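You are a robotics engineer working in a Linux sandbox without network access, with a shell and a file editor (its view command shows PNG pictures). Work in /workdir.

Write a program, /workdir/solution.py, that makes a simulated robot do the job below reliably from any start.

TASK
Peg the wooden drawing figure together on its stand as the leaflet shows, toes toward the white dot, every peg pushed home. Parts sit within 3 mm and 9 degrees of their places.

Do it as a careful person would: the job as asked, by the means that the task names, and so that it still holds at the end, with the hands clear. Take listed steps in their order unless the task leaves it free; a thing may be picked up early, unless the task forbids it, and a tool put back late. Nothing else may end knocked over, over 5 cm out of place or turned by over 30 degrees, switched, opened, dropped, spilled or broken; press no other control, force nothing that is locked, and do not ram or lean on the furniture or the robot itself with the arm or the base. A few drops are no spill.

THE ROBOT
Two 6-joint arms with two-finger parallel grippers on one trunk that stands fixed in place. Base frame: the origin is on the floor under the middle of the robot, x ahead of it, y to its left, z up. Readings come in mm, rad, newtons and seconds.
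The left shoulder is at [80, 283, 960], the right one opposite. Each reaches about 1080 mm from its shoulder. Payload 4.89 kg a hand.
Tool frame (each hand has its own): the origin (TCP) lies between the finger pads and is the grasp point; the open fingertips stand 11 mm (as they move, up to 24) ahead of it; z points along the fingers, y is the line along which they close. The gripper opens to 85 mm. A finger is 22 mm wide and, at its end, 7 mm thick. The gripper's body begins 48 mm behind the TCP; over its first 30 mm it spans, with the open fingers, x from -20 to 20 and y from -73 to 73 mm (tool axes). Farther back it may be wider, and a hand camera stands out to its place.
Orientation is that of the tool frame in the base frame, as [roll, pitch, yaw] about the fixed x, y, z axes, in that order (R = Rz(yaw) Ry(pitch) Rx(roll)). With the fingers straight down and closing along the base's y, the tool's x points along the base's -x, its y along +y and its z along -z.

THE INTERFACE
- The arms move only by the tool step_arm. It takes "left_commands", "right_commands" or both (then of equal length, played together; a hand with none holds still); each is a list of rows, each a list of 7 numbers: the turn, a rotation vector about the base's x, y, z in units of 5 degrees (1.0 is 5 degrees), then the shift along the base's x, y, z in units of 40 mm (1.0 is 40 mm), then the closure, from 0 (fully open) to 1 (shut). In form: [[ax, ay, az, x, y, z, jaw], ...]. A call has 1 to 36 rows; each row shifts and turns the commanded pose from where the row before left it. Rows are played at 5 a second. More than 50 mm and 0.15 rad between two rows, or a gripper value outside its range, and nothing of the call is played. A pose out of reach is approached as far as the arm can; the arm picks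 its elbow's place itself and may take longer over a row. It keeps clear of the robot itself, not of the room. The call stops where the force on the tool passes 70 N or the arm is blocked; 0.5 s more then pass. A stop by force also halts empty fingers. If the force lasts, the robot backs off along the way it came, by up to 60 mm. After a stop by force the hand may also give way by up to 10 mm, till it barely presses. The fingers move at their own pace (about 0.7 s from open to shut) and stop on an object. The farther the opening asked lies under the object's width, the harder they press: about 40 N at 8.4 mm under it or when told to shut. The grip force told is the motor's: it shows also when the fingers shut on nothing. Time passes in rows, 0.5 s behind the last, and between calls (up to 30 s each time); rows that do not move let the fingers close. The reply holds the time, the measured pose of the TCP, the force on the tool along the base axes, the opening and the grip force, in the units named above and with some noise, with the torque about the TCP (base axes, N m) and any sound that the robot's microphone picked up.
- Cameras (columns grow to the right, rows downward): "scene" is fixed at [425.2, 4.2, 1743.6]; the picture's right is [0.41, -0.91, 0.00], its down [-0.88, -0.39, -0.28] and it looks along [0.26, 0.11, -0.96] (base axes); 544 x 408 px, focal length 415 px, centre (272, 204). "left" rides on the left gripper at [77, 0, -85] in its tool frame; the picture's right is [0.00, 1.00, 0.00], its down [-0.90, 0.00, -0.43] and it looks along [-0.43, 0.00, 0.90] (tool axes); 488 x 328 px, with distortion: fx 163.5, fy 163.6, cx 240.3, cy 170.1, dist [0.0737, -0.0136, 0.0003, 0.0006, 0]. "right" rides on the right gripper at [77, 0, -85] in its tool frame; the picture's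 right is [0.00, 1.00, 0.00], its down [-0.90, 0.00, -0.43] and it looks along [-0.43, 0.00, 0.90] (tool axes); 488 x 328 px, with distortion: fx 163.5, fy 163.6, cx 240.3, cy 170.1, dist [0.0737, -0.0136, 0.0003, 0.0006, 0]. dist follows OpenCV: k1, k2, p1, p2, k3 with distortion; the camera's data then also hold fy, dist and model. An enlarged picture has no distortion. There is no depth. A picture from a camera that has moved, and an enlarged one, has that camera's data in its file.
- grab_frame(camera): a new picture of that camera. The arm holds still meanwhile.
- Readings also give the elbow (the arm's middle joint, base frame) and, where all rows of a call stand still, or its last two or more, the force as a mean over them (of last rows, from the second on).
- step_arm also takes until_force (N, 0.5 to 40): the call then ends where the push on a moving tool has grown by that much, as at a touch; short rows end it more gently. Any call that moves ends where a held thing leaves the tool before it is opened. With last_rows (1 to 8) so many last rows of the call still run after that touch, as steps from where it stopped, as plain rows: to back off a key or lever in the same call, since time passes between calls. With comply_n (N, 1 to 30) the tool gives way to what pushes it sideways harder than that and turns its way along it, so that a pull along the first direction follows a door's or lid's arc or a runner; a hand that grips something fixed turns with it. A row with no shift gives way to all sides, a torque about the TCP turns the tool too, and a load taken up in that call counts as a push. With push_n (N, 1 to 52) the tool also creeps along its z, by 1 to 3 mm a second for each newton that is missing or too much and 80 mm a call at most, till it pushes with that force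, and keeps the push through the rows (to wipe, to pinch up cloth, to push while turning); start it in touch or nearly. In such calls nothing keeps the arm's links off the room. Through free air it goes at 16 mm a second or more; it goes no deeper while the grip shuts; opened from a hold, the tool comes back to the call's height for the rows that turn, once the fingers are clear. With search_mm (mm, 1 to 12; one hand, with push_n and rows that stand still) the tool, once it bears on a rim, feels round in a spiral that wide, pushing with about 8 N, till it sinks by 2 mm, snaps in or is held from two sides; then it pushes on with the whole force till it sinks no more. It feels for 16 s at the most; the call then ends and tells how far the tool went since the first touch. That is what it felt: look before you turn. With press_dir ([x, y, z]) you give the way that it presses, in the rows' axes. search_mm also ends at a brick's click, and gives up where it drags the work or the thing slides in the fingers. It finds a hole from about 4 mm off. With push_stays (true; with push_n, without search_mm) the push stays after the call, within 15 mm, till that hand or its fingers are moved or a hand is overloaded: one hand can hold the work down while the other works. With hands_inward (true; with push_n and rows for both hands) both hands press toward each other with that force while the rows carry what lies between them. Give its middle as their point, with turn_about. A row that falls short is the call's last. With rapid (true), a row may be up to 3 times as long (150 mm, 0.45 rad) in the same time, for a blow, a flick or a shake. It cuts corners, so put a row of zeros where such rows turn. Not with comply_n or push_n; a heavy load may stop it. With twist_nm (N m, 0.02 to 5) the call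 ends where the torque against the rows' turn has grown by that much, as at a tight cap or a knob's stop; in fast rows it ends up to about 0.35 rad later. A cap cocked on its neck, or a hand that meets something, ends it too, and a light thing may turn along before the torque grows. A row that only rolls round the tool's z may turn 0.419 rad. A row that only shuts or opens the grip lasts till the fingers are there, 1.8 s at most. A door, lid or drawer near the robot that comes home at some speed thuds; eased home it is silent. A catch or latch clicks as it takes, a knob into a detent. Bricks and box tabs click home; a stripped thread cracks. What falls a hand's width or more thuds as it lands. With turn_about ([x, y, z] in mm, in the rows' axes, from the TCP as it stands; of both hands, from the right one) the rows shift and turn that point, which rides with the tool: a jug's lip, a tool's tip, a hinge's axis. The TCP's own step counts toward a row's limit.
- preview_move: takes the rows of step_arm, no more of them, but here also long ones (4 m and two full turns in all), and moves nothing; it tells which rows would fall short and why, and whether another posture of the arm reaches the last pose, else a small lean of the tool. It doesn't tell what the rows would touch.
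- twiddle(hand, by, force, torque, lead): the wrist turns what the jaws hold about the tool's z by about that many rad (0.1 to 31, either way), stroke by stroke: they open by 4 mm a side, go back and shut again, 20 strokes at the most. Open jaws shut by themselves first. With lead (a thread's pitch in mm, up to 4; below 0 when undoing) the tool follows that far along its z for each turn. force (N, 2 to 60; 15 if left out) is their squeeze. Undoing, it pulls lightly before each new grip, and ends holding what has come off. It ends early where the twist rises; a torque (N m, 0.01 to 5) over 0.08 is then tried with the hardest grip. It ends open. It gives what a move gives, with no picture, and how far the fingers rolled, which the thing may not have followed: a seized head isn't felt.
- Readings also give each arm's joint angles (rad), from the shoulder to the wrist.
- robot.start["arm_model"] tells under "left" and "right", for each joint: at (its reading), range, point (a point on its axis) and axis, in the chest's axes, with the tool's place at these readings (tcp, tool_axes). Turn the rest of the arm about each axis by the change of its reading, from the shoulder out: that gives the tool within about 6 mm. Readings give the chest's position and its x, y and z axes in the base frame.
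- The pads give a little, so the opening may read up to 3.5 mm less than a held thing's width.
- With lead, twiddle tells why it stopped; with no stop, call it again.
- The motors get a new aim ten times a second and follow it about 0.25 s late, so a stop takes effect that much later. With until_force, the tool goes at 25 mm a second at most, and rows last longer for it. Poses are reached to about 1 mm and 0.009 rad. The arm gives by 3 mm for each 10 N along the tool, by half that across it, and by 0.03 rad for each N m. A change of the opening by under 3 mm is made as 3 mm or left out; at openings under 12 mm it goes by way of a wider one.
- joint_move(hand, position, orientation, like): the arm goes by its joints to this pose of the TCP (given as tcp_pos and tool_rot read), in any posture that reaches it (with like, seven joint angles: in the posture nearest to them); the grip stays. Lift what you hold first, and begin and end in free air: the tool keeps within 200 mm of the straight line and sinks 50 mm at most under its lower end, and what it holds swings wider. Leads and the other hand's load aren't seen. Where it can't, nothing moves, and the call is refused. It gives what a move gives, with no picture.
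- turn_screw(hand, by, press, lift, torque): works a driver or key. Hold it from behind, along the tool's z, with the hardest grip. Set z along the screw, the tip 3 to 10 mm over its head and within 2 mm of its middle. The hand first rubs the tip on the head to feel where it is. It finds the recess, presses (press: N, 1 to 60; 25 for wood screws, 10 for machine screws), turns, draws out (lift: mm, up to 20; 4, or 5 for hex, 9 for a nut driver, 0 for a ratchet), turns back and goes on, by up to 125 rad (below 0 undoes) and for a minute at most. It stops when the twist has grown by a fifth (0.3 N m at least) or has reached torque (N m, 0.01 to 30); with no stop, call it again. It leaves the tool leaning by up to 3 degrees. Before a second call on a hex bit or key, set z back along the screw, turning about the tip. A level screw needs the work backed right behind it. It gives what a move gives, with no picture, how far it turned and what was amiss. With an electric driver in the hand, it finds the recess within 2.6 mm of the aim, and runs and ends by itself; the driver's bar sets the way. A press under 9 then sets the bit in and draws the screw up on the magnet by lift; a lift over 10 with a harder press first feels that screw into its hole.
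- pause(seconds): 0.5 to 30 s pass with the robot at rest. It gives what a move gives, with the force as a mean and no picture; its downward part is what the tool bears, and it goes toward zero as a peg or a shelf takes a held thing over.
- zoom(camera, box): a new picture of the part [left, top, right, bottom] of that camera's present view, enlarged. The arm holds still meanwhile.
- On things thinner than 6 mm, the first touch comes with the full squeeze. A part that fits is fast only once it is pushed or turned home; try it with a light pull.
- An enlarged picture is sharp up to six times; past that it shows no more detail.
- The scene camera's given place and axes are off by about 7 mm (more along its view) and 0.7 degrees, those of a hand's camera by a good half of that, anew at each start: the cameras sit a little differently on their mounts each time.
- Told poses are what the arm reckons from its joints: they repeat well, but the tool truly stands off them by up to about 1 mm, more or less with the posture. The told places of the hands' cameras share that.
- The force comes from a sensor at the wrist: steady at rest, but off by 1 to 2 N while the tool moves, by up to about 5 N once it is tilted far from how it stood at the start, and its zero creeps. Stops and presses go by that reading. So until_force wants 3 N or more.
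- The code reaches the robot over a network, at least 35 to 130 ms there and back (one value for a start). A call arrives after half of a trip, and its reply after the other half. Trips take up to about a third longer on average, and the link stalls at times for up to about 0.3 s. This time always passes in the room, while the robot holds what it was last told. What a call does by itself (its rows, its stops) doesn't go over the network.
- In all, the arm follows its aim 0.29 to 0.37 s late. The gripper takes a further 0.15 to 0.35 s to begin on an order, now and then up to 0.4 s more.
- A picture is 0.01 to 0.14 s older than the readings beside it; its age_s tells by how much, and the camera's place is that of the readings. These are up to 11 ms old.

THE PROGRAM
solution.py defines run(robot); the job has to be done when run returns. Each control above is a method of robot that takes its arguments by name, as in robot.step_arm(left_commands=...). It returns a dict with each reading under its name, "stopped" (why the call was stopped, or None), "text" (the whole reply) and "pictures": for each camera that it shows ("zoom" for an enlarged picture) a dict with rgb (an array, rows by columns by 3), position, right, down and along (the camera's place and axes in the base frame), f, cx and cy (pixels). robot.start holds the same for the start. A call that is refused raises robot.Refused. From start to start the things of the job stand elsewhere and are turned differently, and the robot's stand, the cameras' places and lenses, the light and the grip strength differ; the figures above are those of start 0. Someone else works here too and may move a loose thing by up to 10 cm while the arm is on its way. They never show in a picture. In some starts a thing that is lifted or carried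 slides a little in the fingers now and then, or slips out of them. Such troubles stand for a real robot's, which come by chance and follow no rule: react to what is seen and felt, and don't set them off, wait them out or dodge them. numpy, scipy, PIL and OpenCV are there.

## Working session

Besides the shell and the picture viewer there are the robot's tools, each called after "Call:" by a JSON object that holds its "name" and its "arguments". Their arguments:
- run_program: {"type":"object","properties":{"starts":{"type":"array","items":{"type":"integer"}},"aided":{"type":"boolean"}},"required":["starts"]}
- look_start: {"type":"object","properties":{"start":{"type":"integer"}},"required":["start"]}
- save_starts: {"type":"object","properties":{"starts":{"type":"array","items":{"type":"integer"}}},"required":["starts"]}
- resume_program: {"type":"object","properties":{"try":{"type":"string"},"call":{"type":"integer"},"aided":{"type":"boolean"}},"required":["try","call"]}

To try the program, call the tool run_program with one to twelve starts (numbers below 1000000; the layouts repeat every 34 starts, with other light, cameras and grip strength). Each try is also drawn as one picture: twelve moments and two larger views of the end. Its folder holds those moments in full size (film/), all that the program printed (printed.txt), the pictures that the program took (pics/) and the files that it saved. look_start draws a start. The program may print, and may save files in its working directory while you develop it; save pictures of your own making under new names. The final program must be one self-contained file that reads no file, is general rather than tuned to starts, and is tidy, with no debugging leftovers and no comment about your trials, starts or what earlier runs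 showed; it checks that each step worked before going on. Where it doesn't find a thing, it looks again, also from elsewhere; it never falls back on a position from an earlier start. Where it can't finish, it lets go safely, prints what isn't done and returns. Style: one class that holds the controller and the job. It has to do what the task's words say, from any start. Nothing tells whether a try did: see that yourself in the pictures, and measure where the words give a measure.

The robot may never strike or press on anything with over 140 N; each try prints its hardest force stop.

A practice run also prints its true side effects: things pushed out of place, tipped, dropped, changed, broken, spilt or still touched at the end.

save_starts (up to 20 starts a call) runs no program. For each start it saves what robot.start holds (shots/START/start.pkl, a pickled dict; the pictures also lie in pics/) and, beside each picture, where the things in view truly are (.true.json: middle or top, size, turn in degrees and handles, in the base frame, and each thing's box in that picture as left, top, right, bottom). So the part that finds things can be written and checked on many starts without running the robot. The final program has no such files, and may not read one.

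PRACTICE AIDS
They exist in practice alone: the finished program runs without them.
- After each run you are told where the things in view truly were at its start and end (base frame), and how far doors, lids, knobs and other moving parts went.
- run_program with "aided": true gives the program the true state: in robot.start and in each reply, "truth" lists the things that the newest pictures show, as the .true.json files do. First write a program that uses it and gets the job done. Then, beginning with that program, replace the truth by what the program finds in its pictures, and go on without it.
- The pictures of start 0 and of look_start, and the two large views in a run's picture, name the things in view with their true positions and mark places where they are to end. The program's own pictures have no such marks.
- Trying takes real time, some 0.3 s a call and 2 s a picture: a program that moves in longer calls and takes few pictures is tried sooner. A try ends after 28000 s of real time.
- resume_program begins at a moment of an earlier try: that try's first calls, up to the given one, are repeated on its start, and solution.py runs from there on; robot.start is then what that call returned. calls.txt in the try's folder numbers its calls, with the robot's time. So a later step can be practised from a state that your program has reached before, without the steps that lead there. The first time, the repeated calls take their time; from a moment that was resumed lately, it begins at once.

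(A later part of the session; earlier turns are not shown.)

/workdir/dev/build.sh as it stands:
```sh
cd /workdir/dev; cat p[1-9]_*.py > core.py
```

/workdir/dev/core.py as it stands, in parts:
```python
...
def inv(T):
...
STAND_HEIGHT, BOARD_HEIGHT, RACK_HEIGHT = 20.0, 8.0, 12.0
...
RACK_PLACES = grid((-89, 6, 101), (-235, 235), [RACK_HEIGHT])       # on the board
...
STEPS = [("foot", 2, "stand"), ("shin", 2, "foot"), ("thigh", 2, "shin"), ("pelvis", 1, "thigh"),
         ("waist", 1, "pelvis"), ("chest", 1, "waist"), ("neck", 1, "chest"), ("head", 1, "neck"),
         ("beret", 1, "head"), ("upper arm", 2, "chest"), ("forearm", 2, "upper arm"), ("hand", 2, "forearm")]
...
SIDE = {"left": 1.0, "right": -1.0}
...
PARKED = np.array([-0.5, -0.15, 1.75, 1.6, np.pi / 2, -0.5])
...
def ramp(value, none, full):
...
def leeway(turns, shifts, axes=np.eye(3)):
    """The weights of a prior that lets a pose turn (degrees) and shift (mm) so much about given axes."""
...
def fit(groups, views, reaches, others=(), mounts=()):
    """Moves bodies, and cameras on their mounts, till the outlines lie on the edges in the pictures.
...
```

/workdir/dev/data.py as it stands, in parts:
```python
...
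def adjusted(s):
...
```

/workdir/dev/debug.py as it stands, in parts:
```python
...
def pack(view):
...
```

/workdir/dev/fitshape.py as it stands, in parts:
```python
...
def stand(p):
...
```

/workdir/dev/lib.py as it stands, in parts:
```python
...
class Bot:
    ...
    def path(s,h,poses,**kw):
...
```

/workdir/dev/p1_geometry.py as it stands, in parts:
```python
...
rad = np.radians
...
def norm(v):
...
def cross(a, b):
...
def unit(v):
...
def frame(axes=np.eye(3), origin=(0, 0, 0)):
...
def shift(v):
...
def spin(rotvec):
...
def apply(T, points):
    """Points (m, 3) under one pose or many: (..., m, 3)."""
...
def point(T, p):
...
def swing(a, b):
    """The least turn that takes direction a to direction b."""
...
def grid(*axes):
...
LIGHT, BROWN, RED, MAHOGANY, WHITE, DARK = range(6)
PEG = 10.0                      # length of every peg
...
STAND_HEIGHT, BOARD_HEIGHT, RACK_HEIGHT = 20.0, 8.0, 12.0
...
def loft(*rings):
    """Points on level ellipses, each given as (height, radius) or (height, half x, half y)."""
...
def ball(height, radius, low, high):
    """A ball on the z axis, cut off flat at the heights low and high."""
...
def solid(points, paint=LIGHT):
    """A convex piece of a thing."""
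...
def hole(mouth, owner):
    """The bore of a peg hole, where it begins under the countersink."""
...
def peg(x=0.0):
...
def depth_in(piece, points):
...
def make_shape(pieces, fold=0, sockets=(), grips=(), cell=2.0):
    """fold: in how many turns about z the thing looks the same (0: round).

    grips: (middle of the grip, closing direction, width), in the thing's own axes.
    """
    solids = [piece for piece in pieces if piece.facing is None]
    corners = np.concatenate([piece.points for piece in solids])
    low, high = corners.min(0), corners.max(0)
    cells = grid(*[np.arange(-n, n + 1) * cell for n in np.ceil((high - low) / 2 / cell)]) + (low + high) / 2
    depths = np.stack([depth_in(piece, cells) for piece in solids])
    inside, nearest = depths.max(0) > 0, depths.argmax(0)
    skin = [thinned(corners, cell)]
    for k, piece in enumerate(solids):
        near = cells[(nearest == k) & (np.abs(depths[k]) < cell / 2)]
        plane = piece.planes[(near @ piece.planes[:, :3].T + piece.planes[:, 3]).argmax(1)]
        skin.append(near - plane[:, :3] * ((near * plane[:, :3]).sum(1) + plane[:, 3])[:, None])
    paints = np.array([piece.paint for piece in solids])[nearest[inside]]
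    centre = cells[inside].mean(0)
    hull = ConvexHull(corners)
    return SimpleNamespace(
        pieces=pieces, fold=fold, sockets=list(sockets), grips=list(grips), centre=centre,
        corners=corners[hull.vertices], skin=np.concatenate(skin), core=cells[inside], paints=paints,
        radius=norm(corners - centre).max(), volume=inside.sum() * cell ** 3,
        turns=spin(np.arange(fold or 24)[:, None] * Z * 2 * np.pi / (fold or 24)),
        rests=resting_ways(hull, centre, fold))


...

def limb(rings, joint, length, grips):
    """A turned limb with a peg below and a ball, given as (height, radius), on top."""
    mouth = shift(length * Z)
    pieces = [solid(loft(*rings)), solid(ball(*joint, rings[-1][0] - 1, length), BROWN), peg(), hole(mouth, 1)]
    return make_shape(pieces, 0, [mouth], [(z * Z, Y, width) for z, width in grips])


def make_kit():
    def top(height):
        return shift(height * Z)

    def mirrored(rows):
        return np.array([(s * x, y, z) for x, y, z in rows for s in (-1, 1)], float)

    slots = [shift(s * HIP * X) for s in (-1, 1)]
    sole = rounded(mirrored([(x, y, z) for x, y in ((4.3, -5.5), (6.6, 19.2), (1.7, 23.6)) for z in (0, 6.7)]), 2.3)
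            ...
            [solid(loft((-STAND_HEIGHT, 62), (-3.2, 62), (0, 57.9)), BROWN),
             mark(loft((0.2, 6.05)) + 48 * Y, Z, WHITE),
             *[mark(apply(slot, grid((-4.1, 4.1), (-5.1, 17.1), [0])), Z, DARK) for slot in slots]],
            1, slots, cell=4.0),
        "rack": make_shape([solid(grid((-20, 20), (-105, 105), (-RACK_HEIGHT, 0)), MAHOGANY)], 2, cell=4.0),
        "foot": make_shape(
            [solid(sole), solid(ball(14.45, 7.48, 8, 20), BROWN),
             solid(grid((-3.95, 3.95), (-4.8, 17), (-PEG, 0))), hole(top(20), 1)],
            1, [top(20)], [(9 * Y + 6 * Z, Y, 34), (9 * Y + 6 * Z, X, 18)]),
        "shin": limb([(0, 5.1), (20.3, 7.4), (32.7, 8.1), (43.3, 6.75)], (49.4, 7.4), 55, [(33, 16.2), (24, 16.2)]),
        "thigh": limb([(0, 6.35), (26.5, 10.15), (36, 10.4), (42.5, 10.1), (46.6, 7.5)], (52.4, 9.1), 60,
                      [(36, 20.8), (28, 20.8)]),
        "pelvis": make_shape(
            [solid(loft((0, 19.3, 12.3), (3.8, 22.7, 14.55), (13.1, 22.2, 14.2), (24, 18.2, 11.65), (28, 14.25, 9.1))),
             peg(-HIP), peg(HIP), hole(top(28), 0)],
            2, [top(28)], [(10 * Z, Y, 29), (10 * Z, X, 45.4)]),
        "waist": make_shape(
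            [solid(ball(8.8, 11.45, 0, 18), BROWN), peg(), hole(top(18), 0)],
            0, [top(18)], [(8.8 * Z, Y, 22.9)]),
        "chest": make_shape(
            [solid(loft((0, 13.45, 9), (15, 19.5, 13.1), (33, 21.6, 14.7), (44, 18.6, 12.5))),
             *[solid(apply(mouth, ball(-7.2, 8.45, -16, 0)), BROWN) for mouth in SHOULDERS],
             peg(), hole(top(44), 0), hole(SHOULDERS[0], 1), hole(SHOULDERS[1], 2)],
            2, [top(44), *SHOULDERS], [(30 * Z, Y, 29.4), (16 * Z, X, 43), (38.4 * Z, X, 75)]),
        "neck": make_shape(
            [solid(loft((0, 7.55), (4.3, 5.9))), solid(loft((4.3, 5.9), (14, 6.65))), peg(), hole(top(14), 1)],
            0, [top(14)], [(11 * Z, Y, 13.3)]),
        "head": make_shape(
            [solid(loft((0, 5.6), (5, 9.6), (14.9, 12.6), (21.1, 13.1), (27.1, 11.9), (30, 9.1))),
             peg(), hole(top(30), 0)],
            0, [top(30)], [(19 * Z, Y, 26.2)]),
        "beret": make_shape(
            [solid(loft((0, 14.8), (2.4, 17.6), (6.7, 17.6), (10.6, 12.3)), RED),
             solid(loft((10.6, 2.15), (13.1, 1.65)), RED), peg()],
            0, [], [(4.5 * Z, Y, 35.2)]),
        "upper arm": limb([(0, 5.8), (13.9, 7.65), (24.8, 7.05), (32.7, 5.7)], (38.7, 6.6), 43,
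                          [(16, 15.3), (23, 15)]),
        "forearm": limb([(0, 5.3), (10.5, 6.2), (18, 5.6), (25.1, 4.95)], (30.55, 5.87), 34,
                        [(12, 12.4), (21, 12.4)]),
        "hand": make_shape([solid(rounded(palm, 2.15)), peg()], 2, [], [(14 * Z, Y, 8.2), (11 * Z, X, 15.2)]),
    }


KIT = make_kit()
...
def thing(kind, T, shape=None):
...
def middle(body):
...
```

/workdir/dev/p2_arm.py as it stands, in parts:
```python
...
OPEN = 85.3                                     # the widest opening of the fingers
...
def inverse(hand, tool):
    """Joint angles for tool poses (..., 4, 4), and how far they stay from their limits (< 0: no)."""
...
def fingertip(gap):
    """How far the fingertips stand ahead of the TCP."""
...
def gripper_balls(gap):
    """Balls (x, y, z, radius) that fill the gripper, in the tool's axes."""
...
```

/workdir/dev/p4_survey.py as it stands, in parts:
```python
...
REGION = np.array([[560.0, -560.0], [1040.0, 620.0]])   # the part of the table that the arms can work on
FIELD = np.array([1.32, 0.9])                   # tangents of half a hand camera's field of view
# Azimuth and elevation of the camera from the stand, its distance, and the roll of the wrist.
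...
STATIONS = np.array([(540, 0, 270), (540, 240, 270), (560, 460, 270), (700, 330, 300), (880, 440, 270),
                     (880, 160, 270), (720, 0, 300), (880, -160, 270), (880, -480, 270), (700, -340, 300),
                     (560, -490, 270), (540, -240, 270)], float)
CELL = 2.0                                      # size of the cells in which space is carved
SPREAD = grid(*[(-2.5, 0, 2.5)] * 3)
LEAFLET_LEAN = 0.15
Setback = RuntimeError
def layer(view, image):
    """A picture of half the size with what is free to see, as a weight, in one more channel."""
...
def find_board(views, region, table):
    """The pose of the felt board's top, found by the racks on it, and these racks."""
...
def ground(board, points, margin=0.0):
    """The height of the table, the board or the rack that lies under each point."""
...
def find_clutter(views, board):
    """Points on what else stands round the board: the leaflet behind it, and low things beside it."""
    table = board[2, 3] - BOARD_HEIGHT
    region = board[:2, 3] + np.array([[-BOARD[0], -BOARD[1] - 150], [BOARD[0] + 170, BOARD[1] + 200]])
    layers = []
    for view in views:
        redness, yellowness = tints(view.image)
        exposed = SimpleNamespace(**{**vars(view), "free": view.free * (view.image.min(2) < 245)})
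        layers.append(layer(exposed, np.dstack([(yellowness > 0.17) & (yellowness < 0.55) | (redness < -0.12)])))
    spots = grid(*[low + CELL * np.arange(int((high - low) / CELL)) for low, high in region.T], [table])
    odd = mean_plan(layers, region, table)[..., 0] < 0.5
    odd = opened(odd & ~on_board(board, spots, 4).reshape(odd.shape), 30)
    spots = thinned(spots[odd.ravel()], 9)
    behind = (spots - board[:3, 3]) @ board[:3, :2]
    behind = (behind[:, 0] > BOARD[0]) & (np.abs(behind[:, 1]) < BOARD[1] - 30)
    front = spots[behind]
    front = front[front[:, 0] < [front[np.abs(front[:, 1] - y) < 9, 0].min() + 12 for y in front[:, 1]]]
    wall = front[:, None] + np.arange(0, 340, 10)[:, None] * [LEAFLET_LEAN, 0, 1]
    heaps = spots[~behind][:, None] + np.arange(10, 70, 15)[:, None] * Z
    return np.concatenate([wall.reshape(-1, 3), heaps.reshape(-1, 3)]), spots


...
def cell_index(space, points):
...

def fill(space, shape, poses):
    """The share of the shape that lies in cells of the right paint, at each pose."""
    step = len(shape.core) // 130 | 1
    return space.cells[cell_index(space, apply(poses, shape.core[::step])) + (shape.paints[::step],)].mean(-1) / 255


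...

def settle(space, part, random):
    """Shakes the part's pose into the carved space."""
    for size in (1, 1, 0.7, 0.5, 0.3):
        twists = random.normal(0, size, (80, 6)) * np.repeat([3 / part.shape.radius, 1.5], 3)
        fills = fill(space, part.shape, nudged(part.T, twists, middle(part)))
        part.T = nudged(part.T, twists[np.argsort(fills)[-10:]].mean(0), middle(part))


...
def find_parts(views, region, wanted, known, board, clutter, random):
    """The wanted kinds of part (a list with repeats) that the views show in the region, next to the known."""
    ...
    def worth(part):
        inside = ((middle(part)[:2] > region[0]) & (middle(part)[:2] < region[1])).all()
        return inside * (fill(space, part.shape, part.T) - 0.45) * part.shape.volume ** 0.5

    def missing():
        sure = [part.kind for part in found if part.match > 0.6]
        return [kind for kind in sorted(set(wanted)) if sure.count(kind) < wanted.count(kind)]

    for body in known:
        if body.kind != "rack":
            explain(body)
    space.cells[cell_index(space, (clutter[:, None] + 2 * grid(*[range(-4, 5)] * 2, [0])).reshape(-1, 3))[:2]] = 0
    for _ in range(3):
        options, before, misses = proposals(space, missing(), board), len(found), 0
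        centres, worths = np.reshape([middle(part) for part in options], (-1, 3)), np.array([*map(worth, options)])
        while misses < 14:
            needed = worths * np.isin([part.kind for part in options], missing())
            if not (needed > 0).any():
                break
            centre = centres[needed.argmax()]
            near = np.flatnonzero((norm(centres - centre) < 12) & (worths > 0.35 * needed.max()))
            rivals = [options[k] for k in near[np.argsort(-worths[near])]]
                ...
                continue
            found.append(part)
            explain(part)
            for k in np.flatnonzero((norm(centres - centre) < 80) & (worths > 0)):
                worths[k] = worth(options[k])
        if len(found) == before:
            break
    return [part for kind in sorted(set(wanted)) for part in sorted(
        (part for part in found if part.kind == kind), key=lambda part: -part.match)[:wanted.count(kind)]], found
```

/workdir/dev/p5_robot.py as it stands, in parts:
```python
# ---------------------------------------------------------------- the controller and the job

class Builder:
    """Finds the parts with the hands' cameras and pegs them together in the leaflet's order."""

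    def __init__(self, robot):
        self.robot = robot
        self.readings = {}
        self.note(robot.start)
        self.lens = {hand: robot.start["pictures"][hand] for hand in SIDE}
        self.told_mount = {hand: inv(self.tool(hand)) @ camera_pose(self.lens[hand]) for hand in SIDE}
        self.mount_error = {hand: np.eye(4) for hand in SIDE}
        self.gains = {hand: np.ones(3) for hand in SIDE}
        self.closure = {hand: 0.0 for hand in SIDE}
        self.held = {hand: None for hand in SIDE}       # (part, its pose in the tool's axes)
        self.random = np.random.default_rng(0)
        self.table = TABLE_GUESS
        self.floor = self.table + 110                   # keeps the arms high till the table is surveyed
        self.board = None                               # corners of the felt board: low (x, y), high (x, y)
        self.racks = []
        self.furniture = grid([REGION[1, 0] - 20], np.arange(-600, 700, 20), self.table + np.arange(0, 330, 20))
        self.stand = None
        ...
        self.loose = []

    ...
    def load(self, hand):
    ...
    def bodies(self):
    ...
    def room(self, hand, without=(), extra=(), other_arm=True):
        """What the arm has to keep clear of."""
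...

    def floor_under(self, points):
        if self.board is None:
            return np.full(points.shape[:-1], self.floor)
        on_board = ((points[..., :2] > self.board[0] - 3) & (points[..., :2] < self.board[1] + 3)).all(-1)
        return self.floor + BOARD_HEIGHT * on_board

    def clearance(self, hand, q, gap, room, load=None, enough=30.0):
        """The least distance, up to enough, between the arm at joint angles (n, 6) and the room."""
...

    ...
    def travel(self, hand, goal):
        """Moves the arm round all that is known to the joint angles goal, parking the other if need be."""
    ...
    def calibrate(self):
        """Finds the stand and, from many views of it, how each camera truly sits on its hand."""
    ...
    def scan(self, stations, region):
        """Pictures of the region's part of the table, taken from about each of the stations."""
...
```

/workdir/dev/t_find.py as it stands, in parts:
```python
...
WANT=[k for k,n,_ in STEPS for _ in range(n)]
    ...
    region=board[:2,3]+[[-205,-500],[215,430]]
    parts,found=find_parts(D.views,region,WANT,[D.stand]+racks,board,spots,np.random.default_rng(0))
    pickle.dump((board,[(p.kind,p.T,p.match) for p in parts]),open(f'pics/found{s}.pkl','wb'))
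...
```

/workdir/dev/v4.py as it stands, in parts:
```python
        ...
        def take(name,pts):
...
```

View /workdir/pics/s1.png

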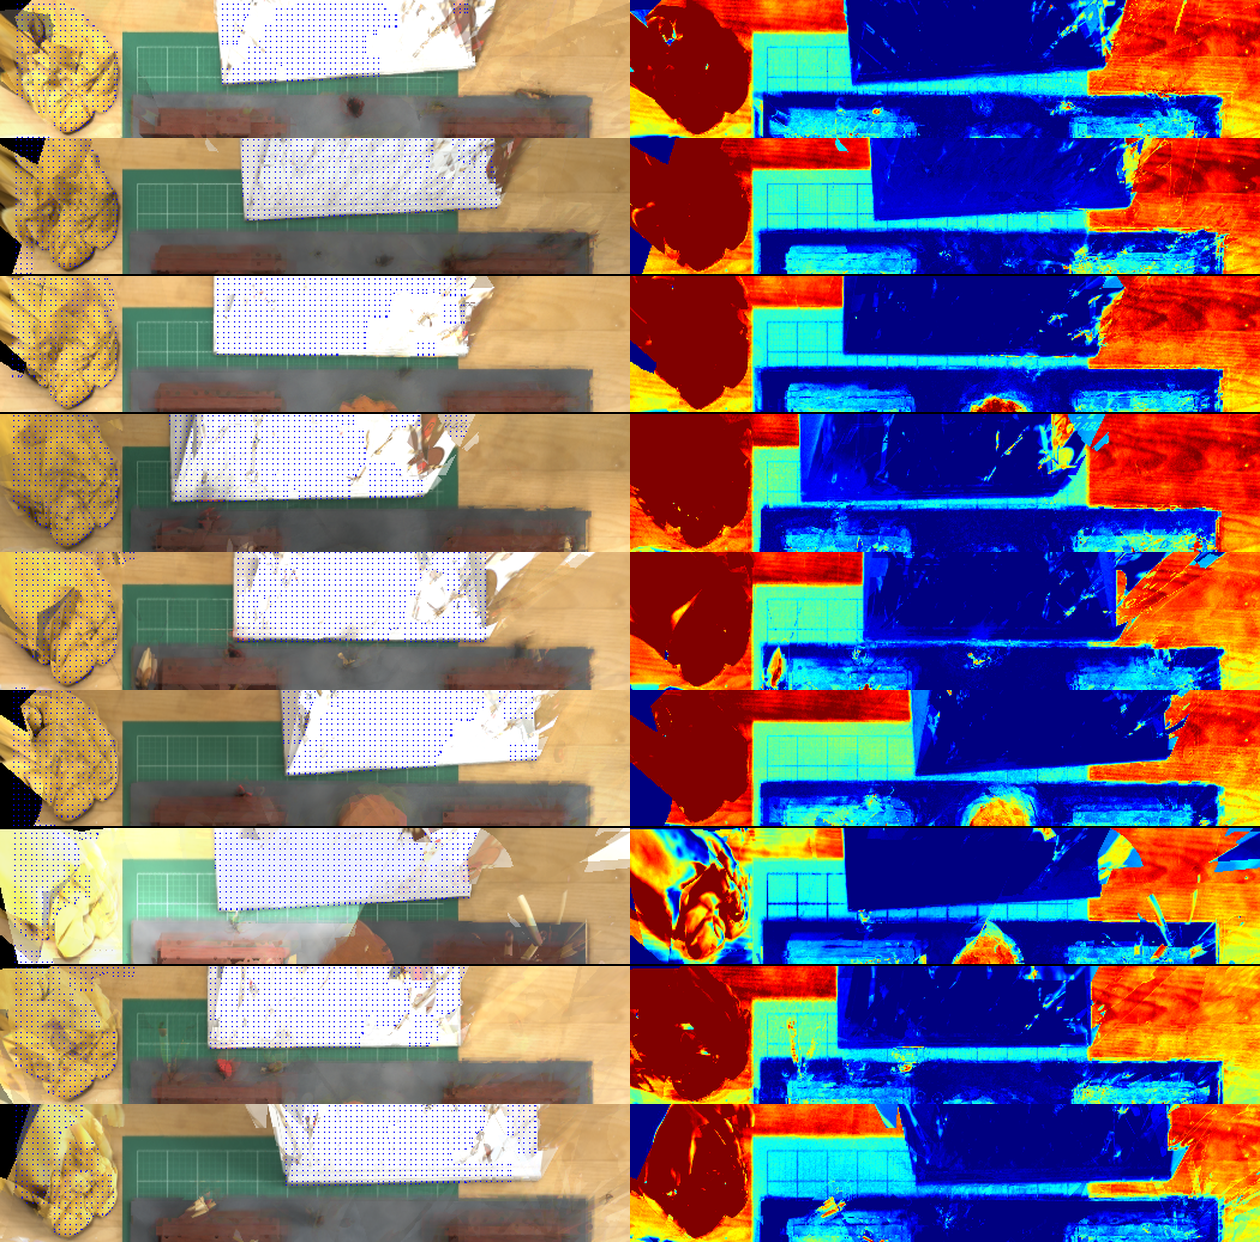

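```bash
cd /workdir && python - <<'EOF'
import re
p='dev/p4_survey.py'; s=open(p).read()
s=s.replace('''        exposed = SimpleNamespace(**{**vars(view), "free": view.free * (view.image.min(2) < 245)})
        layers.append(layer(exposed, np.dstack([(yellowness > 0.17) & (yellowness < 0.55) | (redness < -0.12)])))
''','''        layers.append(layer(view, np.dstack([(yellowness > 0.17) & (yellowness < 0.55) | (redness < -0.12)])))
''')
a=s.index('def fill(space'); b=s.index('def settle(')
s=s[:a]+'''def probes(shape):
    """Points in the shape and round it, the paints that they ask for, and the weights of finding these."""
    inner, outer = slice(None, None, len(shape.core) // 90 | 1), shape.halo[::len(shape.halo) // 50 | 1]
    count = len(shape.core[inner])
    return (np.r_[shape.core[inner], outer], np.r_[shape.paints[inner], [np.bincount(shape.paints).argmax()] * len(outer)],
            np.r_[np.full(count, 1 / count), np.full(len(outer), -0.6 / len(outer))].astype(np.float32) / 255)


def fill(space, shape, poses):
    """How well the shape fills the carved space at each pose, with nothing round it: up to 1."""
    points, paints, weights = probes(shape)
    return space.cells[cell_index(space, apply(poses, points)) + (paints,)] @ weights


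def proposals(space, kinds, board, region):
    """Parts at rest that would fit into the carved space."""
    columns = np.argwhere(space.cells.max((2, 3)) > 128)
    spots = np.c_[space.origin[:2] + CELL * columns, np.zeros(len(columns))]
    spots = spots[((spots[:, :2] > region[0]) & (spots[:, :2] < region[1])).all(1)]
    spots[:, 2] = ground(board, spots)
    racked = spots[:, 2] > board[2, 3] + 1
    strides, found = np.array(space.cells.strides[:3]), []
    for shape, kind in ((KIT[kind], kind) for kind in kinds):
        points, paints, weights = probes(shape)
        leaning = [point(spin(lean * unit(cross(up, Z))), up) for up in shape.rests for lean in (-0.25, 0.25)
                   if abs(up[2]) < 0.3 and shape.radius > 24]
        for way, up in enumerate(shape.rests + leaning):
            lying = swing(up, Z) @ shift(-shape.centre)
            lying = shift(-apply(lying, shape.corners)[:, 2].min() * Z) @ lying
            places = np.r_[spots, spots[racked] - (PEG if up[2] > 0.99 else RACK_HEIGHT) * Z]
            places = places[space.cells[cell_index(space, places + point(lying, shape.centre))].max(-1) > 128]
            count = 1 if shape.fold == 0 and abs(up[2]) > 0.99 else int(np.clip(shape.radius, 18, 40))
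            full = np.pi if shape.fold == 2 and abs(up[2]) > 0.99 else 2 * np.pi
            turns = spin(np.linspace(0, full, count, endpoint=False)[:, None] * Z) @ lying
            starts = np.stack(cell_index(space, places), 1) @ strides
            offsets = np.round(apply(turns, points) / CELL).astype(int) @ strides + paints
            fills = np.stack([space.cells.take(starts[:, None] + row, mode="clip") @ weights for row in offsets], 1)
            tree = cKDTree(places)
            for _ in range(80):
                if fills.max(initial=0) < FAINT:
                    break
                place, turn = np.unravel_index(fills.argmax(), fills.shape)
                found.append(thing(kind, shift(places[place]) @ turns[turn]))
                found[-1].way = (kind, way)
                alike = (turn + np.arange(-(count // 10), count // 10 + 1)) % count
                fills[np.ix_(tree.query_ball_point(places[place], 10), alike)] = 0
    return found


'''+s[b:]
s=s.replace('LEAFLET_LEAN = 0.15','FAINT = 0.4                                     # the least fill at which a part is looked for\nLEAFLET_LEAN = 0.15')
s=s.replace('''        inside = ((middle(part)[:2] > region[0]) & (middle(part)[:2] < region[1])).all()
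        return inside * (fill(space, part.shape, part.T) - 0.45) * part.shape.volume ** 0.5
''','''        return (fill(space, part.shape, part.T) - FAINT + 0.05) * part.shape.volume ** 0.25
''')
s=s.replace('proposals(space, missing(), board)','proposals(space, missing(), board, region)')
s=s.replace('''2 * grid(*[range(-4, 5)] * 2, [0])''','''2 * grid(*[range(-6, 7)] * 2, [0])''')
open(p,'w').write(s)
p='dev/p1_geometry.py'; s=open(p).read()
s=s.replace('''    paints = np.array([piece.paint''','''    around = grid(*[np.arange(a - 8, b + 8, 2.5) for a, b in zip(low, high)])
    apart = cKDTree(np.concatenate(skin)).query(around)[0]
    outside = np.max([depth_in(piece, around) for piece in solids], 0) < 0
    paints = np.array([piece.paint''')
s=s.replace('''core=cells[inside], paints=paints,
''','''core=cells[inside], paints=paints,
        halo=around[outside & (apart > 4) & (apart < 7)],
''')
open(p,'w').write(s)
EOF
sh dev/build.sh; (python dev/t_find.py 0 2 4 5 7 8 9 10 11 > /tmp/a.txt 2>&1 &  python dev/t_find.py 1 3 12 13 14 15 16 18 19 > /tmp/b.txt 2>&1; wait); cat /tmp/a.txt /tmp/b.txt
```

```text
0 18s 18 low [('thigh', 0.74), ('chest', 0.78), ('forearm', 0.79)] extra []
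2 17s 18 low [('beret', 0.78), ('chest', 0.78), ('foot', 0.81)] extra []
4 17s 18 low [('beret', 0.68), ('chest', 0.77), ('foot', 0.81)] extra []
5 18s 18 low [('chest', 0.68), ('foot', 0.72), ('forearm', 0.76)] extra []
7 28s 17 low [('beret', 0.71), ('chest', 0.72), ('thigh', 0.72)] extra [] BAD foot [589. 110. 738.] t90: d[139.92 213.35  15.58] t1 m0.78
8 16s 18 low [('chest', 0.69), ('waist', 0.69), ('upper arm', 0.74)] extra []
9 26s 18 low [('foot', 0.69), ('chest', 0.72), ('forearm', 0.73)] extra []
10 18s 18 low [('waist', 0.73), ('chest', 0.74), ('forearm', 0.8)] extra []
11 19s 18 low [('beret', 0.65), ('chest', 0.74), ('head', 0.76)] extra []
1 18s 18 low [('waist', 0.68), ('upper arm', 0.76), ('thigh', 0.79)] extra []
3 16s 18 low [('chest', 0.75), ('waist', 0.77), ('foot', 0.83)] extra []
12 17s 18 low [('beret', 0.65), ('chest', 0.75), ('forearm', 0.78)] extra []
13 18s 18 low [('waist', 0.56), ('shin', 0.7), ('foot', 0.73)] extra []
14 18s 18 low [('chest', 0.74), ('forearm', 0.81), ('beret', 0.82)] extra []
15 16s 18 low [('chest', 0.66), ('forearm', 0.72), ('upper arm', 0.73)] extra []
16 22s 18 low [('chest', 0.72), ('thigh', 0.75), ('waist', 0.75)] extra []
18 18s 18 low [('chest', 0.75), ('forearm', 0.79), ('upper arm', 0.8)] extra []
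19 19s 18 low [('chest', 0.77), ('foot', 0.78), ('thigh', 0.79)] extra []
```

```bash
cd /workdir && python - <<'EOF'
p='dev/p4_survey.py'; s=open(p).read()
s=s.replace("[:wanted.count(kind)]], found","[:wanted.count(kind)]]")
open(p,'w').write(s)
p='dev/t_find.py'; s=open(p).read()
s=s.replace("parts,found=find_parts(D.views,region,WANT,[D.stand]+racks,board,spots,np.random.default_rng(0))","parts=found=find_parts(D.views,region,WANT,[D.stand]+racks,board,spots,np.random.default_rng(0))")
open(p,'w').write(s)
p='dev/p5_robot.py'; s=open(p).read()
s=s.replace('''        self.floor = self.table + 110                   # keeps the arms high till the table is surveyed
        self.board = None                               # corners of the felt board: low (x, y), high (x, y)
''','''        self.board = None                               # the pose of the felt board's top
        self.clutter = None                             # spots on the table that other things cover
''')
a=s.index('    def floor_under'); b=s.index('    def clearance')
s=s[:a]+'''    def floor_under(self, points):
        """The height of what lies under the points; till the table is surveyed, of all that may stand on it."""
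        return self.table + 110 if self.board is None else ground(self.board, points, 1.5)

'''+s[b:]
s+='''
    def survey(self, earlier):
        """Finds the board, what stands round it and the parts; makes the calibration finer on the way."""
        across = self.stand.T[1, 3]
        region = np.array([[REGION[0, 0], across - 520], [REGION[1, 0] - 20, across + 450]])
        views = self.scan(STATIONS + [0, across, self.table], region)
        _, self.racks = find_board(views, region, self.table)
        every = earlier + views
        groups = [(bodies, leeway([0.01, 0.01, 1], 3)) for bodies in (self.racks, self.figure)]
        fit(groups, every, (2, 1.5, 1, 1),
            mounts=[([view for view in every if view.hand == hand], leeway(0.5, 3)) for hand in SIDE])
        for view in views:
            self.mount_error[view.hand] = inv(view.tool @ self.told_mount[view.hand]) @ view.T
        fit(groups, every, (1.5, 1, 0.7), mounts=[([view], leeway(0.06, 0.5)) for view in every])
        self.board = self.racks[0].T @ shift(-RACK_PLACES[0])
        self.table = self.board[2, 3] - BOARD_HEIGHT
        self.furniture, self.clutter = find_clutter(views, self.board)
        wanted = [kind for kind, count, _ in STEPS for _ in range(count)]
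        self.loose = find_parts(views, self.board[:2, 3] + AROUND_BOARD, wanted, self.bodies(), self.board,
                                self.clutter, self.random)
        return views
'''
open(p,'w').write(s)
p='dev/p4_survey.py'; s=open(p).read()
s=s.replace("FIELD = np","AROUND_BOARD = np.array([[-205, -500], [215, 430]])     # where parts are looked for, from the board's middle\nFIELD = np")
open(p,'w').write(s)
EOF
cat >> dev/debug.py <<'EOF'
class Counted:
    """robot wrapper: counts the calls, logs them"""
    def __init__(s,robot,n=0): s.r=robot; s.n=n; s.start=robot.start; s.Refused=robot.Refused; s.log=open('calls.log','a')
    def __getattr__(s,k):
        f=getattr(s.r,k)
        def g(**kw):
            s.n+=1; r=f(**kw)
            if k!='zoom': print(s.n,k,{a:(len(v) if a.endswith('commands') else v) for a,v in kw.items()},r.get('time'),r.get('stopped'),file=s.log,flush=True)
            return r
        return g
class P(pickle.Pickler):
    def persistent_id(s,o):
        for k,v in KIT.items():
            if o is v: return k
class U(pickle.Unpickler):
    def persistent_load(s,k): return KIT[k]
def checkpoint(b,tag):
    d={k:v for k,v in vars(b).items() if k!='robot'}
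    P(open(f'ck_{tag}.pkl','wb')).dump((d,b.robot.n if b.robot else 0)); print('ck',tag,b.robot.n,file=open('ck.txt','a'))
def restore(robot,path,cls=None):
    d,n=U(open(path,'rb')).load(); b=(cls or Builder).__new__(cls or Builder); vars(b).update(d)
    b.robot=Counted(robot,n) if robot else None
    return b
EOF
sh dev/build.sh
cat > solution.py <<'EOF'
import sys; sys.path.insert(0,'/workdir/dev')
from debug import *
def run(robot):
    t=time.time(); b=Builder(Counted(robot))
    for h in SIDE: b.travel(h,PARKED)
    cal=b.calibrate()
    views=b.survey(cal)
    for h in SIDE: b.travel(h,PARKED)
    print('parts',len(b.loose),'calls',b.robot.n,round(time.time()-t))
    checkpoint(b,'survey')
    pickle.dump(dict(cal=[pack(v) for v in cal],views=[pack(v) for v in views],stand=b.stand.T,gains=b.gains,table=b.table),open('survey.pkl','wb'))
EOF
```

```text
(no output)
```

Call:
{"name": "run_program", "arguments": {"starts": [1,6,7,17]}}

```text
start 1: the program ran to its end; ended at 194 s after 174 calls; force stops 0; side effects: none; picture: runs/011_start1/film.png
truly, at the start (base frame, mm): figure stand middle [689.0, 54.0, 748.0], turned 131.0 degrees; wooden foot middle [738.0, 262.0, 753.0], turned -171.0 degrees; wooden shin middle [690.0, 363.0, 772.0], turned -90.0 degrees; wooden thigh middle [630.0, 386.0, 747.0], turned 177.0 degrees; wooden foot middle [611.0, -172.0, 753.0], turned -17.0 degrees; wooden shin middle [879.0, -263.0, 772.0], turned -90.0 degrees; wooden thigh middle [750.0, -377.0, 739.0], turned 44.0 degrees; wooden pelvis middle [823.0, 155.0, 757.0], turned -136.0 degrees; waist ball middle [913.0, -300.0, 752.0], turned -115.0 degrees; wooden chest middle [879.0, -107.0, 769.0], turned -90.0 degrees; wooden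 neck middle [897.0, 125.0, 750.0], turned -40.0 degrees; wooden head middle [883.0, 19.0, 758.0], turned 3.0 degrees; red beret middle [829.0, 279.0, 749.0], turned -165.0 degrees; wooden upper arm middle [674.0, 166.0, 764.0], turned 134.0 degrees; wooden forearm middle [614.0, 348.0, 760.0], turned -71.0 degrees; wooden hand middle [690.0, 285.0, 758.0], turned -90.0 degrees
truly, at the end (base frame, mm): figure stand middle [689.0, 54.0, 748.0], turned 131.0 degrees; wooden foot middle [738.0, 262.0, 753.0], turned -171.0 degrees; wooden shin middle [690.0, 363.0, 772.0], turned -90.0 degrees; wooden thigh middle [630.0, 386.0, 747.0], turned 177.0 degrees; wooden foot middle [611.0, -172.0, 753.0], turned -17.0 degrees; wooden shin middle [879.0, -263.0, 772.0], turned -90.0 degrees; wooden thigh middle [750.0, -377.0, 739.0], turned 44.0 degrees; wooden pelvis middle [823.0, 155.0, 757.0], turned -136.0 degrees; waist ball middle [913.0, -300.0, 752.0], turned -115.0 degrees; wooden chest middle [879.0, -107.0, 769.0], turned -90.0 degrees; wooden neck middle [897.0, 125.0, 750.0], turned -40.0 degrees; wooden head middle [883.0, 19.0, 758.0], turned 3.0 degrees; red beret middle [829.0, 279.0, 749.0], turned -165.0 degrees; wooden upper arm middle [674.0, 166.0, 764.0], turned 134.0 degrees; wooden forearm middle [614.0, 348.0, 760.0], turned -71.0 degrees; wooden hand middle [690.0, 285.0, 758.0], turned -90.0 degrees
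parts 18 calls 174 209

start 6: the program ran to its end; ended at 203 s after 168 calls; force stops 0; side effects: none; picture: runs/011_start6/film.png
truly, at the start (base frame, mm): figure stand middle [851.0, 99.0, 748.0], turned -90.0 degrees; wooden foot middle [883.0, 276.0, 753.0], turned 125.0 degrees; wooden shin middle [735.0, 412.0, 772.0], turned -90.0 degrees; wooden thigh middle [890.0, 405.0, 747.0], turned 177.0 degrees; wooden foot middle [694.0, 98.0, 753.0], turned 93.0 degrees; wooden shin middle [927.0, -214.0, 772.0], turned -90.0 degrees; wooden thigh middle [696.0, -197.0, 747.0], turned 6.0 degrees; wooden pelvis middle [736.0, 213.0, 757.0], turned 166.0 degrees; waist ball middle [882.0, -135.0, 752.0], turned -44.0 degrees; wooden chest middle [965.0, -30.0, 767.0], turned 85.0 degrees; wooden neck middle [967.0, 87.0, 750.0], turned -12.0 degrees; wooden head middle [664.0, 165.0, 758.0], turned -109.0 degrees; red beret middle [897.0, 209.0, 749.0], turned -46.0 degrees; wooden upper arm middle [753.0, 139.0, 764.0], turned 145.0 degrees; wooden forearm middle [894.0, 459.0, 760.0], turned 169.0 degrees; wooden hand middle [735.0, 334.0, 758.0], turned -90.0 degrees
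truly, at the end (base frame, mm): figure stand middle [851.0, 99.0, 748.0], turned -90.0 degrees; wooden foot middle [883.0, 276.0, 753.0], turned 125.0 degrees; wooden shin middle [735.0, 412.0, 772.0], turned -90.0 degrees; wooden thigh middle [890.0, 405.0, 747.0], turned 177.0 degrees; wooden foot middle [694.0, 98.0, 753.0], turned 93.0 degrees; wooden shin middle [927.0, -214.0, 772.0], turned -90.0 degrees; wooden thigh middle [696.0, -197.0, 747.0], turned 6.0 degrees; wooden pelvis middle [736.0, 213.0, 757.0], turned 166.0 degrees; waist ball middle [882.0, -135.0, 752.0], turned -44.0 degrees; wooden chest middle [965.0, -30.0, 767.0], turned 85.0 degrees; wooden neck middle [967.0, 87.0, 750.0], turned -12.0 degrees; wooden head middle [664.0, 165.0, 758.0], turned -109.0 degrees; red beret middle [897.0, 209.0, 749.0], turned -46.0 degrees; wooden upper arm middle [753.0, 139.0, 764.0], turned 145.0 degrees; wooden forearm middle [894.0, 459.0, 760.0], turned 169.0 degrees; wooden hand middle [735.0, 334.0, 758.0], turned -90.0 degrees
parts 18 calls 168 208

start 7: the program ran to its end; ended at 193 s after 180 calls; force stops 0; side effects: none; picture: runs/011_start7/film.png
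truly, at the start (base frame, mm): figure stand middle [838.0, 152.0, 748.0], turned 148.0 degrees; wooden foot middle [729.0, 324.0, 753.0], turned -159.0 degrees; wooden shin middle [690.0, 413.0, 772.0], turned -90.0 degrees; wooden thigh middle [946.0, 374.0, 765.0], turned 57.0 degrees; wooden foot middle [589.0, 110.0, 738.0], turned 90.0 degrees; wooden shin middle [880.0, -213.0, 772.0], turned -90.0 degrees; wooden thigh middle [737.0, -258.0, 747.0], turned 155.0 degrees; wooden pelvis middle [716.0, 218.0, 757.0], turned 92.0 degrees; waist ball middle [900.0, -270.0, 752.0], turned 147.0 degrees; wooden chest middle [694.0, 34.0, 767.0], turned 156.0 degrees; wooden neck middle [671.0, 157.0, 750.0], turned -132.0 degrees; wooden head middle [822.0, -2.0, 758.0], turned 174.0 degrees; red beret middle [921.0, 285.0, 748.0], turned -72.0 degrees; wooden upper arm middle [663.0, 204.0, 764.0], turned -86.0 degrees; wooden forearm middle [633.0, 224.0, 760.0], turned -97.0 degrees; wooden hand middle [690.0, 335.0, 758.0], turned -90.0 degrees
truly, at the end (base frame, mm): figure stand middle [838.0, 152.0, 748.0], turned 148.0 degrees; wooden foot middle [729.0, 324.0, 753.0], turned -159.0 degrees; wooden shin middle [690.0, 413.0, 772.0], turned -90.0 degrees; wooden thigh middle [946.0, 374.0, 765.0], turned 57.0 degrees; wooden foot middle [589.0, 110.0, 738.0], turned 90.0 degrees; wooden shin middle [880.0, -213.0, 772.0], turned -90.0 degrees; wooden thigh middle [737.0, -258.0, 747.0], turned 155.0 degrees; wooden pelvis middle [716.0, 218.0, 757.0], turned 92.0 degrees; waist ball middle [900.0, -270.0, 752.0], turned 147.0 degrees; wooden chest middle [694.0, 34.0, 767.0], turned 156.0 degrees; wooden neck middle [671.0, 157.0, 750.0], turned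 -132.0 degrees; wooden head middle [822.0, -2.0, 758.0], turned 174.0 degrees; red beret middle [921.0, 285.0, 748.0], turned -72.0 degrees; wooden upper arm middle [663.0, 204.0, 764.0], turned -86.0 degrees; wooden forearm middle [633.0, 224.0, 760.0], turned -97.0 degrees; wooden hand middle [690.0, 335.0, 758.0], turned -90.0 degrees
parts 18 calls 180 198

start 17: the program ran to its end; ended at 195 s after 184 calls; force stops 0; side effects: none; picture: runs/011_start17/film.png
truly, at the start (base frame, mm): figure stand middle [882.0, 134.0, 748.0], turned -9.0 degrees; wooden foot middle [765.0, 133.0, 753.0], turned -179.0 degrees; wooden shin middle [740.0, 413.0, 772.0], turned -90.0 degrees; wooden thigh middle [698.0, 407.0, 747.0], turned -25.0 degrees; wooden foot middle [969.0, 16.0, 753.0], turned -114.0 degrees; wooden shin middle [930.0, -213.0, 772.0], turned -90.0 degrees; wooden thigh middle [933.0, -275.0, 747.0], turned 32.0 degrees; wooden pelvis middle [743.0, 76.0, 757.0], turned 61.0 degrees; waist ball middle [779.0, -178.0, 752.0], turned 32.0 degrees; wooden chest middle [746.0, 5.0, 767.0], turned -8.0 degrees; wooden neck middle [791.0, 230.0, 750.0], turned 117.0 degrees; wooden head middle [908.0, 19.0, 758.0], turned -25.0 degrees; red beret middle [872.0, 338.0, 749.0], turned 7.0 degrees; wooden upper arm middle [763.0, 252.0, 764.0], turned 129.0 degrees; wooden forearm middle [676.0, 314.0, 760.0], turned 3.0 degrees; wooden hand middle [740.0, 335.0, 758.0], turned -90.0 degrees
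truly, at the end (base frame, mm): figure stand middle [882.0, 134.0, 748.0], turned -9.0 degrees; wooden foot middle [765.0, 133.0, 753.0], turned -179.0 degrees; wooden shin middle [740.0, 413.0, 772.0], turned -90.0 degrees; wooden thigh middle [698.0, 407.0, 747.0], turned -25.0 degrees; wooden foot middle [969.0, 16.0, 753.0], turned -114.0 degrees; wooden shin middle [930.0, -213.0, 772.0], turned -90.0 degrees; wooden thigh middle [933.0, -275.0, 747.0], turned 32.0 degrees; wooden pelvis middle [743.0, 76.0, 757.0], turned 61.0 degrees; waist ball middle [779.0, -178.0, 752.0], turned 32.0 degrees; wooden chest middle [746.0, 5.0, 767.0], turned -8.0 degrees; wooden neck middle [791.0, 230.0, 750.0], turned 117.0 degrees; wooden head middle [908.0, 19.0, 758.0], turned -25.0 degrees; red beret middle [872.0, 338.0, 749.0], turned 7.0 degrees; wooden upper arm middle [763.0, 252.0, 764.0], turned 129.0 degrees; wooden forearm middle [676.0, 314.0, 760.0], turned 3.0 degrees; wooden hand middle [740.0, 335.0, 758.0], turned -90.0 degrees
parts 18 calls 184 211
```

```bash
cd /workdir && python - <<'EOF'
p='dev/p1_geometry.py'; s=open(p).read()
a=s.index('def limb('); b=s.index('def make_kit')
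s=s[:a]+'''def limb(rings, joint, length):
    """A turned limb with a peg below and a ball, given as (height, radius), on top."""
    mouth, (height, radius) = shift(length * Z), max(rings, key=lambda ring: ring[1])
    pieces = [solid(loft(*rings)), solid(ball(*joint, rings[-1][0] - 1, length), BROWN), peg(), hole(mouth, 1)]
    return make_shape(pieces, 0, [mouth], [(height * Z, Y, 2 * radius, 0)])


'''+s[b:]
s=s.replace(", 55, [(33, 16.2), (24, 16.2)]),",", 55),")
s=s.replace(''', 60,
                      [(36, 20.8), (28, 20.8)]),''',", 60),")
s=s.replace(''', 43,
                          [(16, 15.3), (23, 15)]),''',", 43),")
s=s.replace(''', 34,
                        [(12, 12.4), (21, 12.4)]),''',", 34),")
s=s.replace("[(9 * Y + 6 * Z, Y, 34), (9 * Y + 6 * Z, X, 18)]","[(9 * Y + 4.5 * Z, Y, 33.7, 0), (17 * Y + 4.5 * Z, X, 17.8, 1.5)]")
s=s.replace("[(10 * Z, Y, 29), (10 * Z, X, 45.4)]","[(8 * Z, Y, 29.1, 0), (8 * Z, X, 45.4, 1)]")
s=s.replace("[(8.8 * Z, Y, 22.9)]","[(8.8 * Z, Y, 22.9, 0)]")
s=s.replace("[(30 * Z, Y, 29.4), (16 * Z, X, 43), (38.4 * Z, X, 75)]","[(31 * Z, Y, 29.4, 0), (15 * Z, X, 41, 1.5), (38.4 * Z, X, 75, 1)]")
s=s.replace("[(11 * Z, Y, 13.3)]","[(12 * Z, Y, 13.3, 0)]").replace("[(19 * Z, Y, 26.2)]","[(20 * Z, Y, 26.2, 0)]")
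s=s.replace("[(4.5 * Z, Y, 35.2)]","[(4.5 * Z, Y, 35.2, 0)]").replace("[(14 * Z, Y, 8.2), (11 * Z, X, 15.2)]","[(14 * Z, Y, 8.2, 0), (11 * Z, X, 15.2, 1)]")
s=s.replace("grips: (middle of the grip, closing direction, width), in the thing's own axes.","grips: (middle of the grip, closing direction, width, cost), in the thing's own axes.")
open(p,'w').write(s)
EOF
cat >> dev/p2_arm.py <<'EOF'
def ways_to_hold(shape):
    """The tool's poses in a part's own axes that grip it, with the width between the pads and a cost."""
    tree, holds = cKDTree(shape.skin), []
    for centre, closing, width, cost in shape.grips:
        balls = gripper_balls(width + 8)
        for lean, flip, depth, aside in grid(range(0 if shape.fold != 1 else -120, 121, 15), (-1, 1), (5, 11, 18), (-6, 0, 6)):
            z, y = point(spin(rad(lean) * closing), -Z), flip * closing
            x = cross(y, z)
            tool = frame(np.stack([x, y, z], 1), centre - aside * x - (fingertip(width) - depth) * z)
            if (tree.query(apply(tool, balls[:, :3]))[0] - balls[:, 3]).min() > 2.5:
                holds.append((tool, width, cost + 0.08 * abs(aside) + 0.05 * (18 - depth) + (lean / 90) ** 2 * 0.3))
    return SimpleNamespace(**dict(zip(("tools", "widths", "costs"), map(np.array, zip(*holds)))))


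HOLDS = {kind: ways_to_hold(KIT[kind]) for kind, _, _ in STEPS}


EOF
cat > dev/p6_plan.py <<'EOF'

    # ------------------------------------------------------------ choosing grips

    def grip_costs(self, hand, part, places, way_out, room):
        """For each way to hold the part: what its cheapest place costs (inf: none will do), and which that is.

        The open hand has to get to the part along its fingers, and the part has to get away along way_out.
        """
        holds = HOLDS[part.kind]
        tools = (places[None] @ holds.tools[:, None]).reshape(-1, 4, 4)
        widths = np.repeat(holds.widths, len(places))
        stages = [(tools, PLAY), (tools, 0), (tools @ shift(-BACK_OFF * Z), PLAY), (shift(LIFT * way_out) @ tools, 0),
                  (tools @ shift(-12 * Z), PLAY), (tools @ shift(-28 * Z), PLAY), (shift(14 * way_out) @ tools, 0)]
        joints, slacks = zip(*[inverse(hand, poses) for poses, _ in stages])
        slack = np.min(slacks, 0)
        least = np.where((slack > 0.02) & (np.ptp(joints, axis=0).max(1) < 0.9), 10.0, 0)
        for q, (_, play) in zip(joints, stages):
            for width in np.unique(widths):
                rows = np.flatnonzero((least > TIGHT) & (widths == width))
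                if len(rows):
                    least[rows] = np.minimum(least[rows], self.clearance(hand, q[rows], min(width + play, OPEN), room, enough=10))
        costs = np.where(least > TIGHT, 3 / np.maximum(least, TIGHT) + ramp(slack, 0.3, 0), np.inf).reshape(-1, len(places))
        return costs.min(1), places[costs.argmin(1)]

    def pick_costs(self, part):
        return {hand: self.grip_costs(hand, part, part.T @ part.shape.turns, Z, self.room(hand, [part], other_arm=False))
                for hand in SIDE}

    def place_costs(self, part, socket, extra=()):
        return {hand: self.grip_costs(hand, part, socket @ part.shape.turns, socket[:3, 2],
                                      self.room(hand, [part], extra, other_arm=False)) for hand in SIDE}

    @staticmethod
    def best_grip(part, picks, places):
        """The cheapest grip in which one hand can both take the part and put it down."""
        holds = HOLDS[part.kind]
        totals = {hand: holds.costs + picks[hand][0] + places[hand][0] for hand in SIDE}
        hand = min(SIDE, key=lambda one: totals[one].min())
        k = totals[hand].argmin()
        return SimpleNamespace(part=part, hand=hand, cost=totals[hand][k], hold=holds.tools[k], width=holds.widths[k],
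                               source=picks[hand][1][k], target=places[hand][1][k])

    def open_sockets(self, kind, parent):
        """Where on the figure parts of a kind are still missing: (the parts that take the pegs, the pose)."""
        parents = [body for body in self.figure if body.kind == parent]
        if kind == "pelvis":
            left, right = sorted((body.T @ body.shape.sockets[0] for body in parents), key=lambda T: T[:3, 3] @ self.stand.T[:3, 0])
            x = unit(right[:3, 3] - left[:3, 3])
            y = unit(cross(self.stand.T[:3, 2], x))
            sockets = [(parents, frame(np.stack([x, y, cross(x, y)], 1), (left[:3, 3] + right[:3, 3]) / 2))]
        else:
            numbers = (1, 2) if kind == "upper arm" else (0, 1) if kind == "foot" else (0,)
            sockets = [([body], body.T @ body.shape.sockets[k]) for body in parents for k in numbers]
        return [(bodies, T) for bodies, T in sockets
                if all(norm(body.T[:3, 3] - T[:3, 3]) > 8 for body in self.figure if body.kind == kind)]

    def choose(self, kind, parent):
        """The part of this kind to take next, its socket and the grip, such that its twin gets in, too."""
        parts, sockets = [part for part in self.loose if part.kind == kind], self.open_sockets(kind, parent)
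        picks = [self.pick_costs(part) for part in parts]
        now = [self.place_costs(parts[0], T) for _, T in sockets]
        options = []
        for j, socket in enumerate(sockets):
            twins = len(parts) == len(sockets) == 2
            later = self.place_costs(parts[0], sockets[1 - j][1], [thing(kind, socket[1])]) if twins else None
            for i, part in enumerate(parts):
                grip = self.best_grip(part, picks[i], now[j])
                grip.parents, grip.socket = socket
                second = self.best_grip(part, picks[1 - i], later).cost if twins else 0
                options.append((min(grip.cost, 30) + min(second, 20), len(options), grip))
        return min(options)[2]
EOF
python - <<'EOF'
p='/workdir/dev/p5_robot.py'; s=open(p).read()
s=s.replace('''# ---------------------------------------------------------------- the controller and the job

''','''# ---------------------------------------------------------------- the controller and the job

PLAY = 10.0                     # by how much the fingers open wider than a part
BACK_OFF = 50.0                 # how far from a part the open hand begins and ends its straight way
LIFT = 30.0                     # how far over its place a held part begins and ends its straight way
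TIGHT = 1.2                     # the least gap that the fingers leave to other things


''')
open(p,'w').write(s)
EOF
sh dev/build.sh
cat > dev/t_plan.py <<'EOF'
from data import *
def offline(s):
    b=restore(None,'runs/011_start1/ck_survey.pkl')
    if os.path.exists(f'runs/011_start{s}'): return restore(None,f'runs/011_start{s}/ck_survey.pkl')
    D=adjusted(s); b.board,b.racks,b.stand=D.board,D.racks,D.stand; b.figure=[b.stand]
    b.furniture,b.clutter=find_clutter(D.views,D.board)
    b.loose=[thing(k,T) for k,T,m in pickle.load(open(f'pics/found{s}.pkl','rb'))[1]]
    return b
def describe(g):
    z=g.hold[:3,2]; lean=np.degrees(np.arccos(-z[2])); c=point(inv(g.hold),min(g.part.shape.grips,key=lambda r:abs(r[2]-g.width))[0])
    return f'{g.part.kind[:5]}:{g.hand[0]}{lean:.0f}/w{g.width:.0f}/d{fingertip(g.width)-c[2]:.0f}/x{c[0]:.0f}={g.cost:.1f}'
if __name__=='__main__':
  for s in map(int,sys.argv[1:]):
    b=offline(s); t=time.time(); out=[]
    for kind,n,parent in STEPS:
        for _ in range(n):
            g=b.choose(kind,parent)
            if not np.isfinite(g.cost):
                pk=b.pick_costs(g.part); pl=b.place_costs(g.part,g.socket)
                out.append(f'{kind.upper()}!! tilt{np.degrees(np.arccos(g.part.T[2,2])):.0f} at{middle(g.part).round()} pick{[int(np.isfinite(pk[h][0]).sum()) for h in SIDE]} place{[int(np.isfinite(pl[h][0]).sum()) for h in SIDE]}')
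            elif g.cost>3 or s==1: out.append(describe(g))
            b.loose=[p for p in b.loose if p is not g.part]; g.part.T=g.socket; b.figure.append(g.part)
    print(s,f'{time.time()-t:.0f}s',*out,flush=True)
EOF
time python -c "
import sys; sys.path.insert(0,'dev')
from debug import *
print({k:len(h.costs) for k,h in HOLDS.items()})"; time python dev/t_plan.py 1
```

```text
{'foot': 612, 'shin': 162, 'thigh': 162, 'pelvis': 324, 'waist': 162, 'chest': 378, 'neck': 162, 'head': 162, 'beret': 162, 'upper arm': 162, 'forearm': 162, 'hand': 324}
1 90s foot:l0/w34/d5/x0=1.2 foot:l0/w34/d5/x0=1.4 shin:l0/w16/d18/x0=0.6 shin:r0/w16/d18/x0=0.7 thigh:r75/w21/d5/x-6=2.8 thigh:l75/w21/d5/x-6=2.7 pelvi:l0/w29/d11/x0=1.3 waist:r0/w23/d5/x0=1.6 chest:r0/w29/d18/x0=0.6 neck:l0/w13/d5/x0=1.5 head:r60/w26/d18/x0=0.8 beret:l0/w35/d5/x0=1.4 upper:l60/w15/d18/x-6=1.3 upper:r15/w15/d5/x0=1.3 forea:r0/w12/d5/x0=1.5 forea:l60/w12/d18/x-6=1.5 hand:r0/w8/d5/x0=1.5 hand:l45/w8/d5/x6=2.0
real	0m1.331s
user	0m1.181s
sys	0m0.144s

real	1m30.819s
user	1m30.713s
sys	0m0.088s
```

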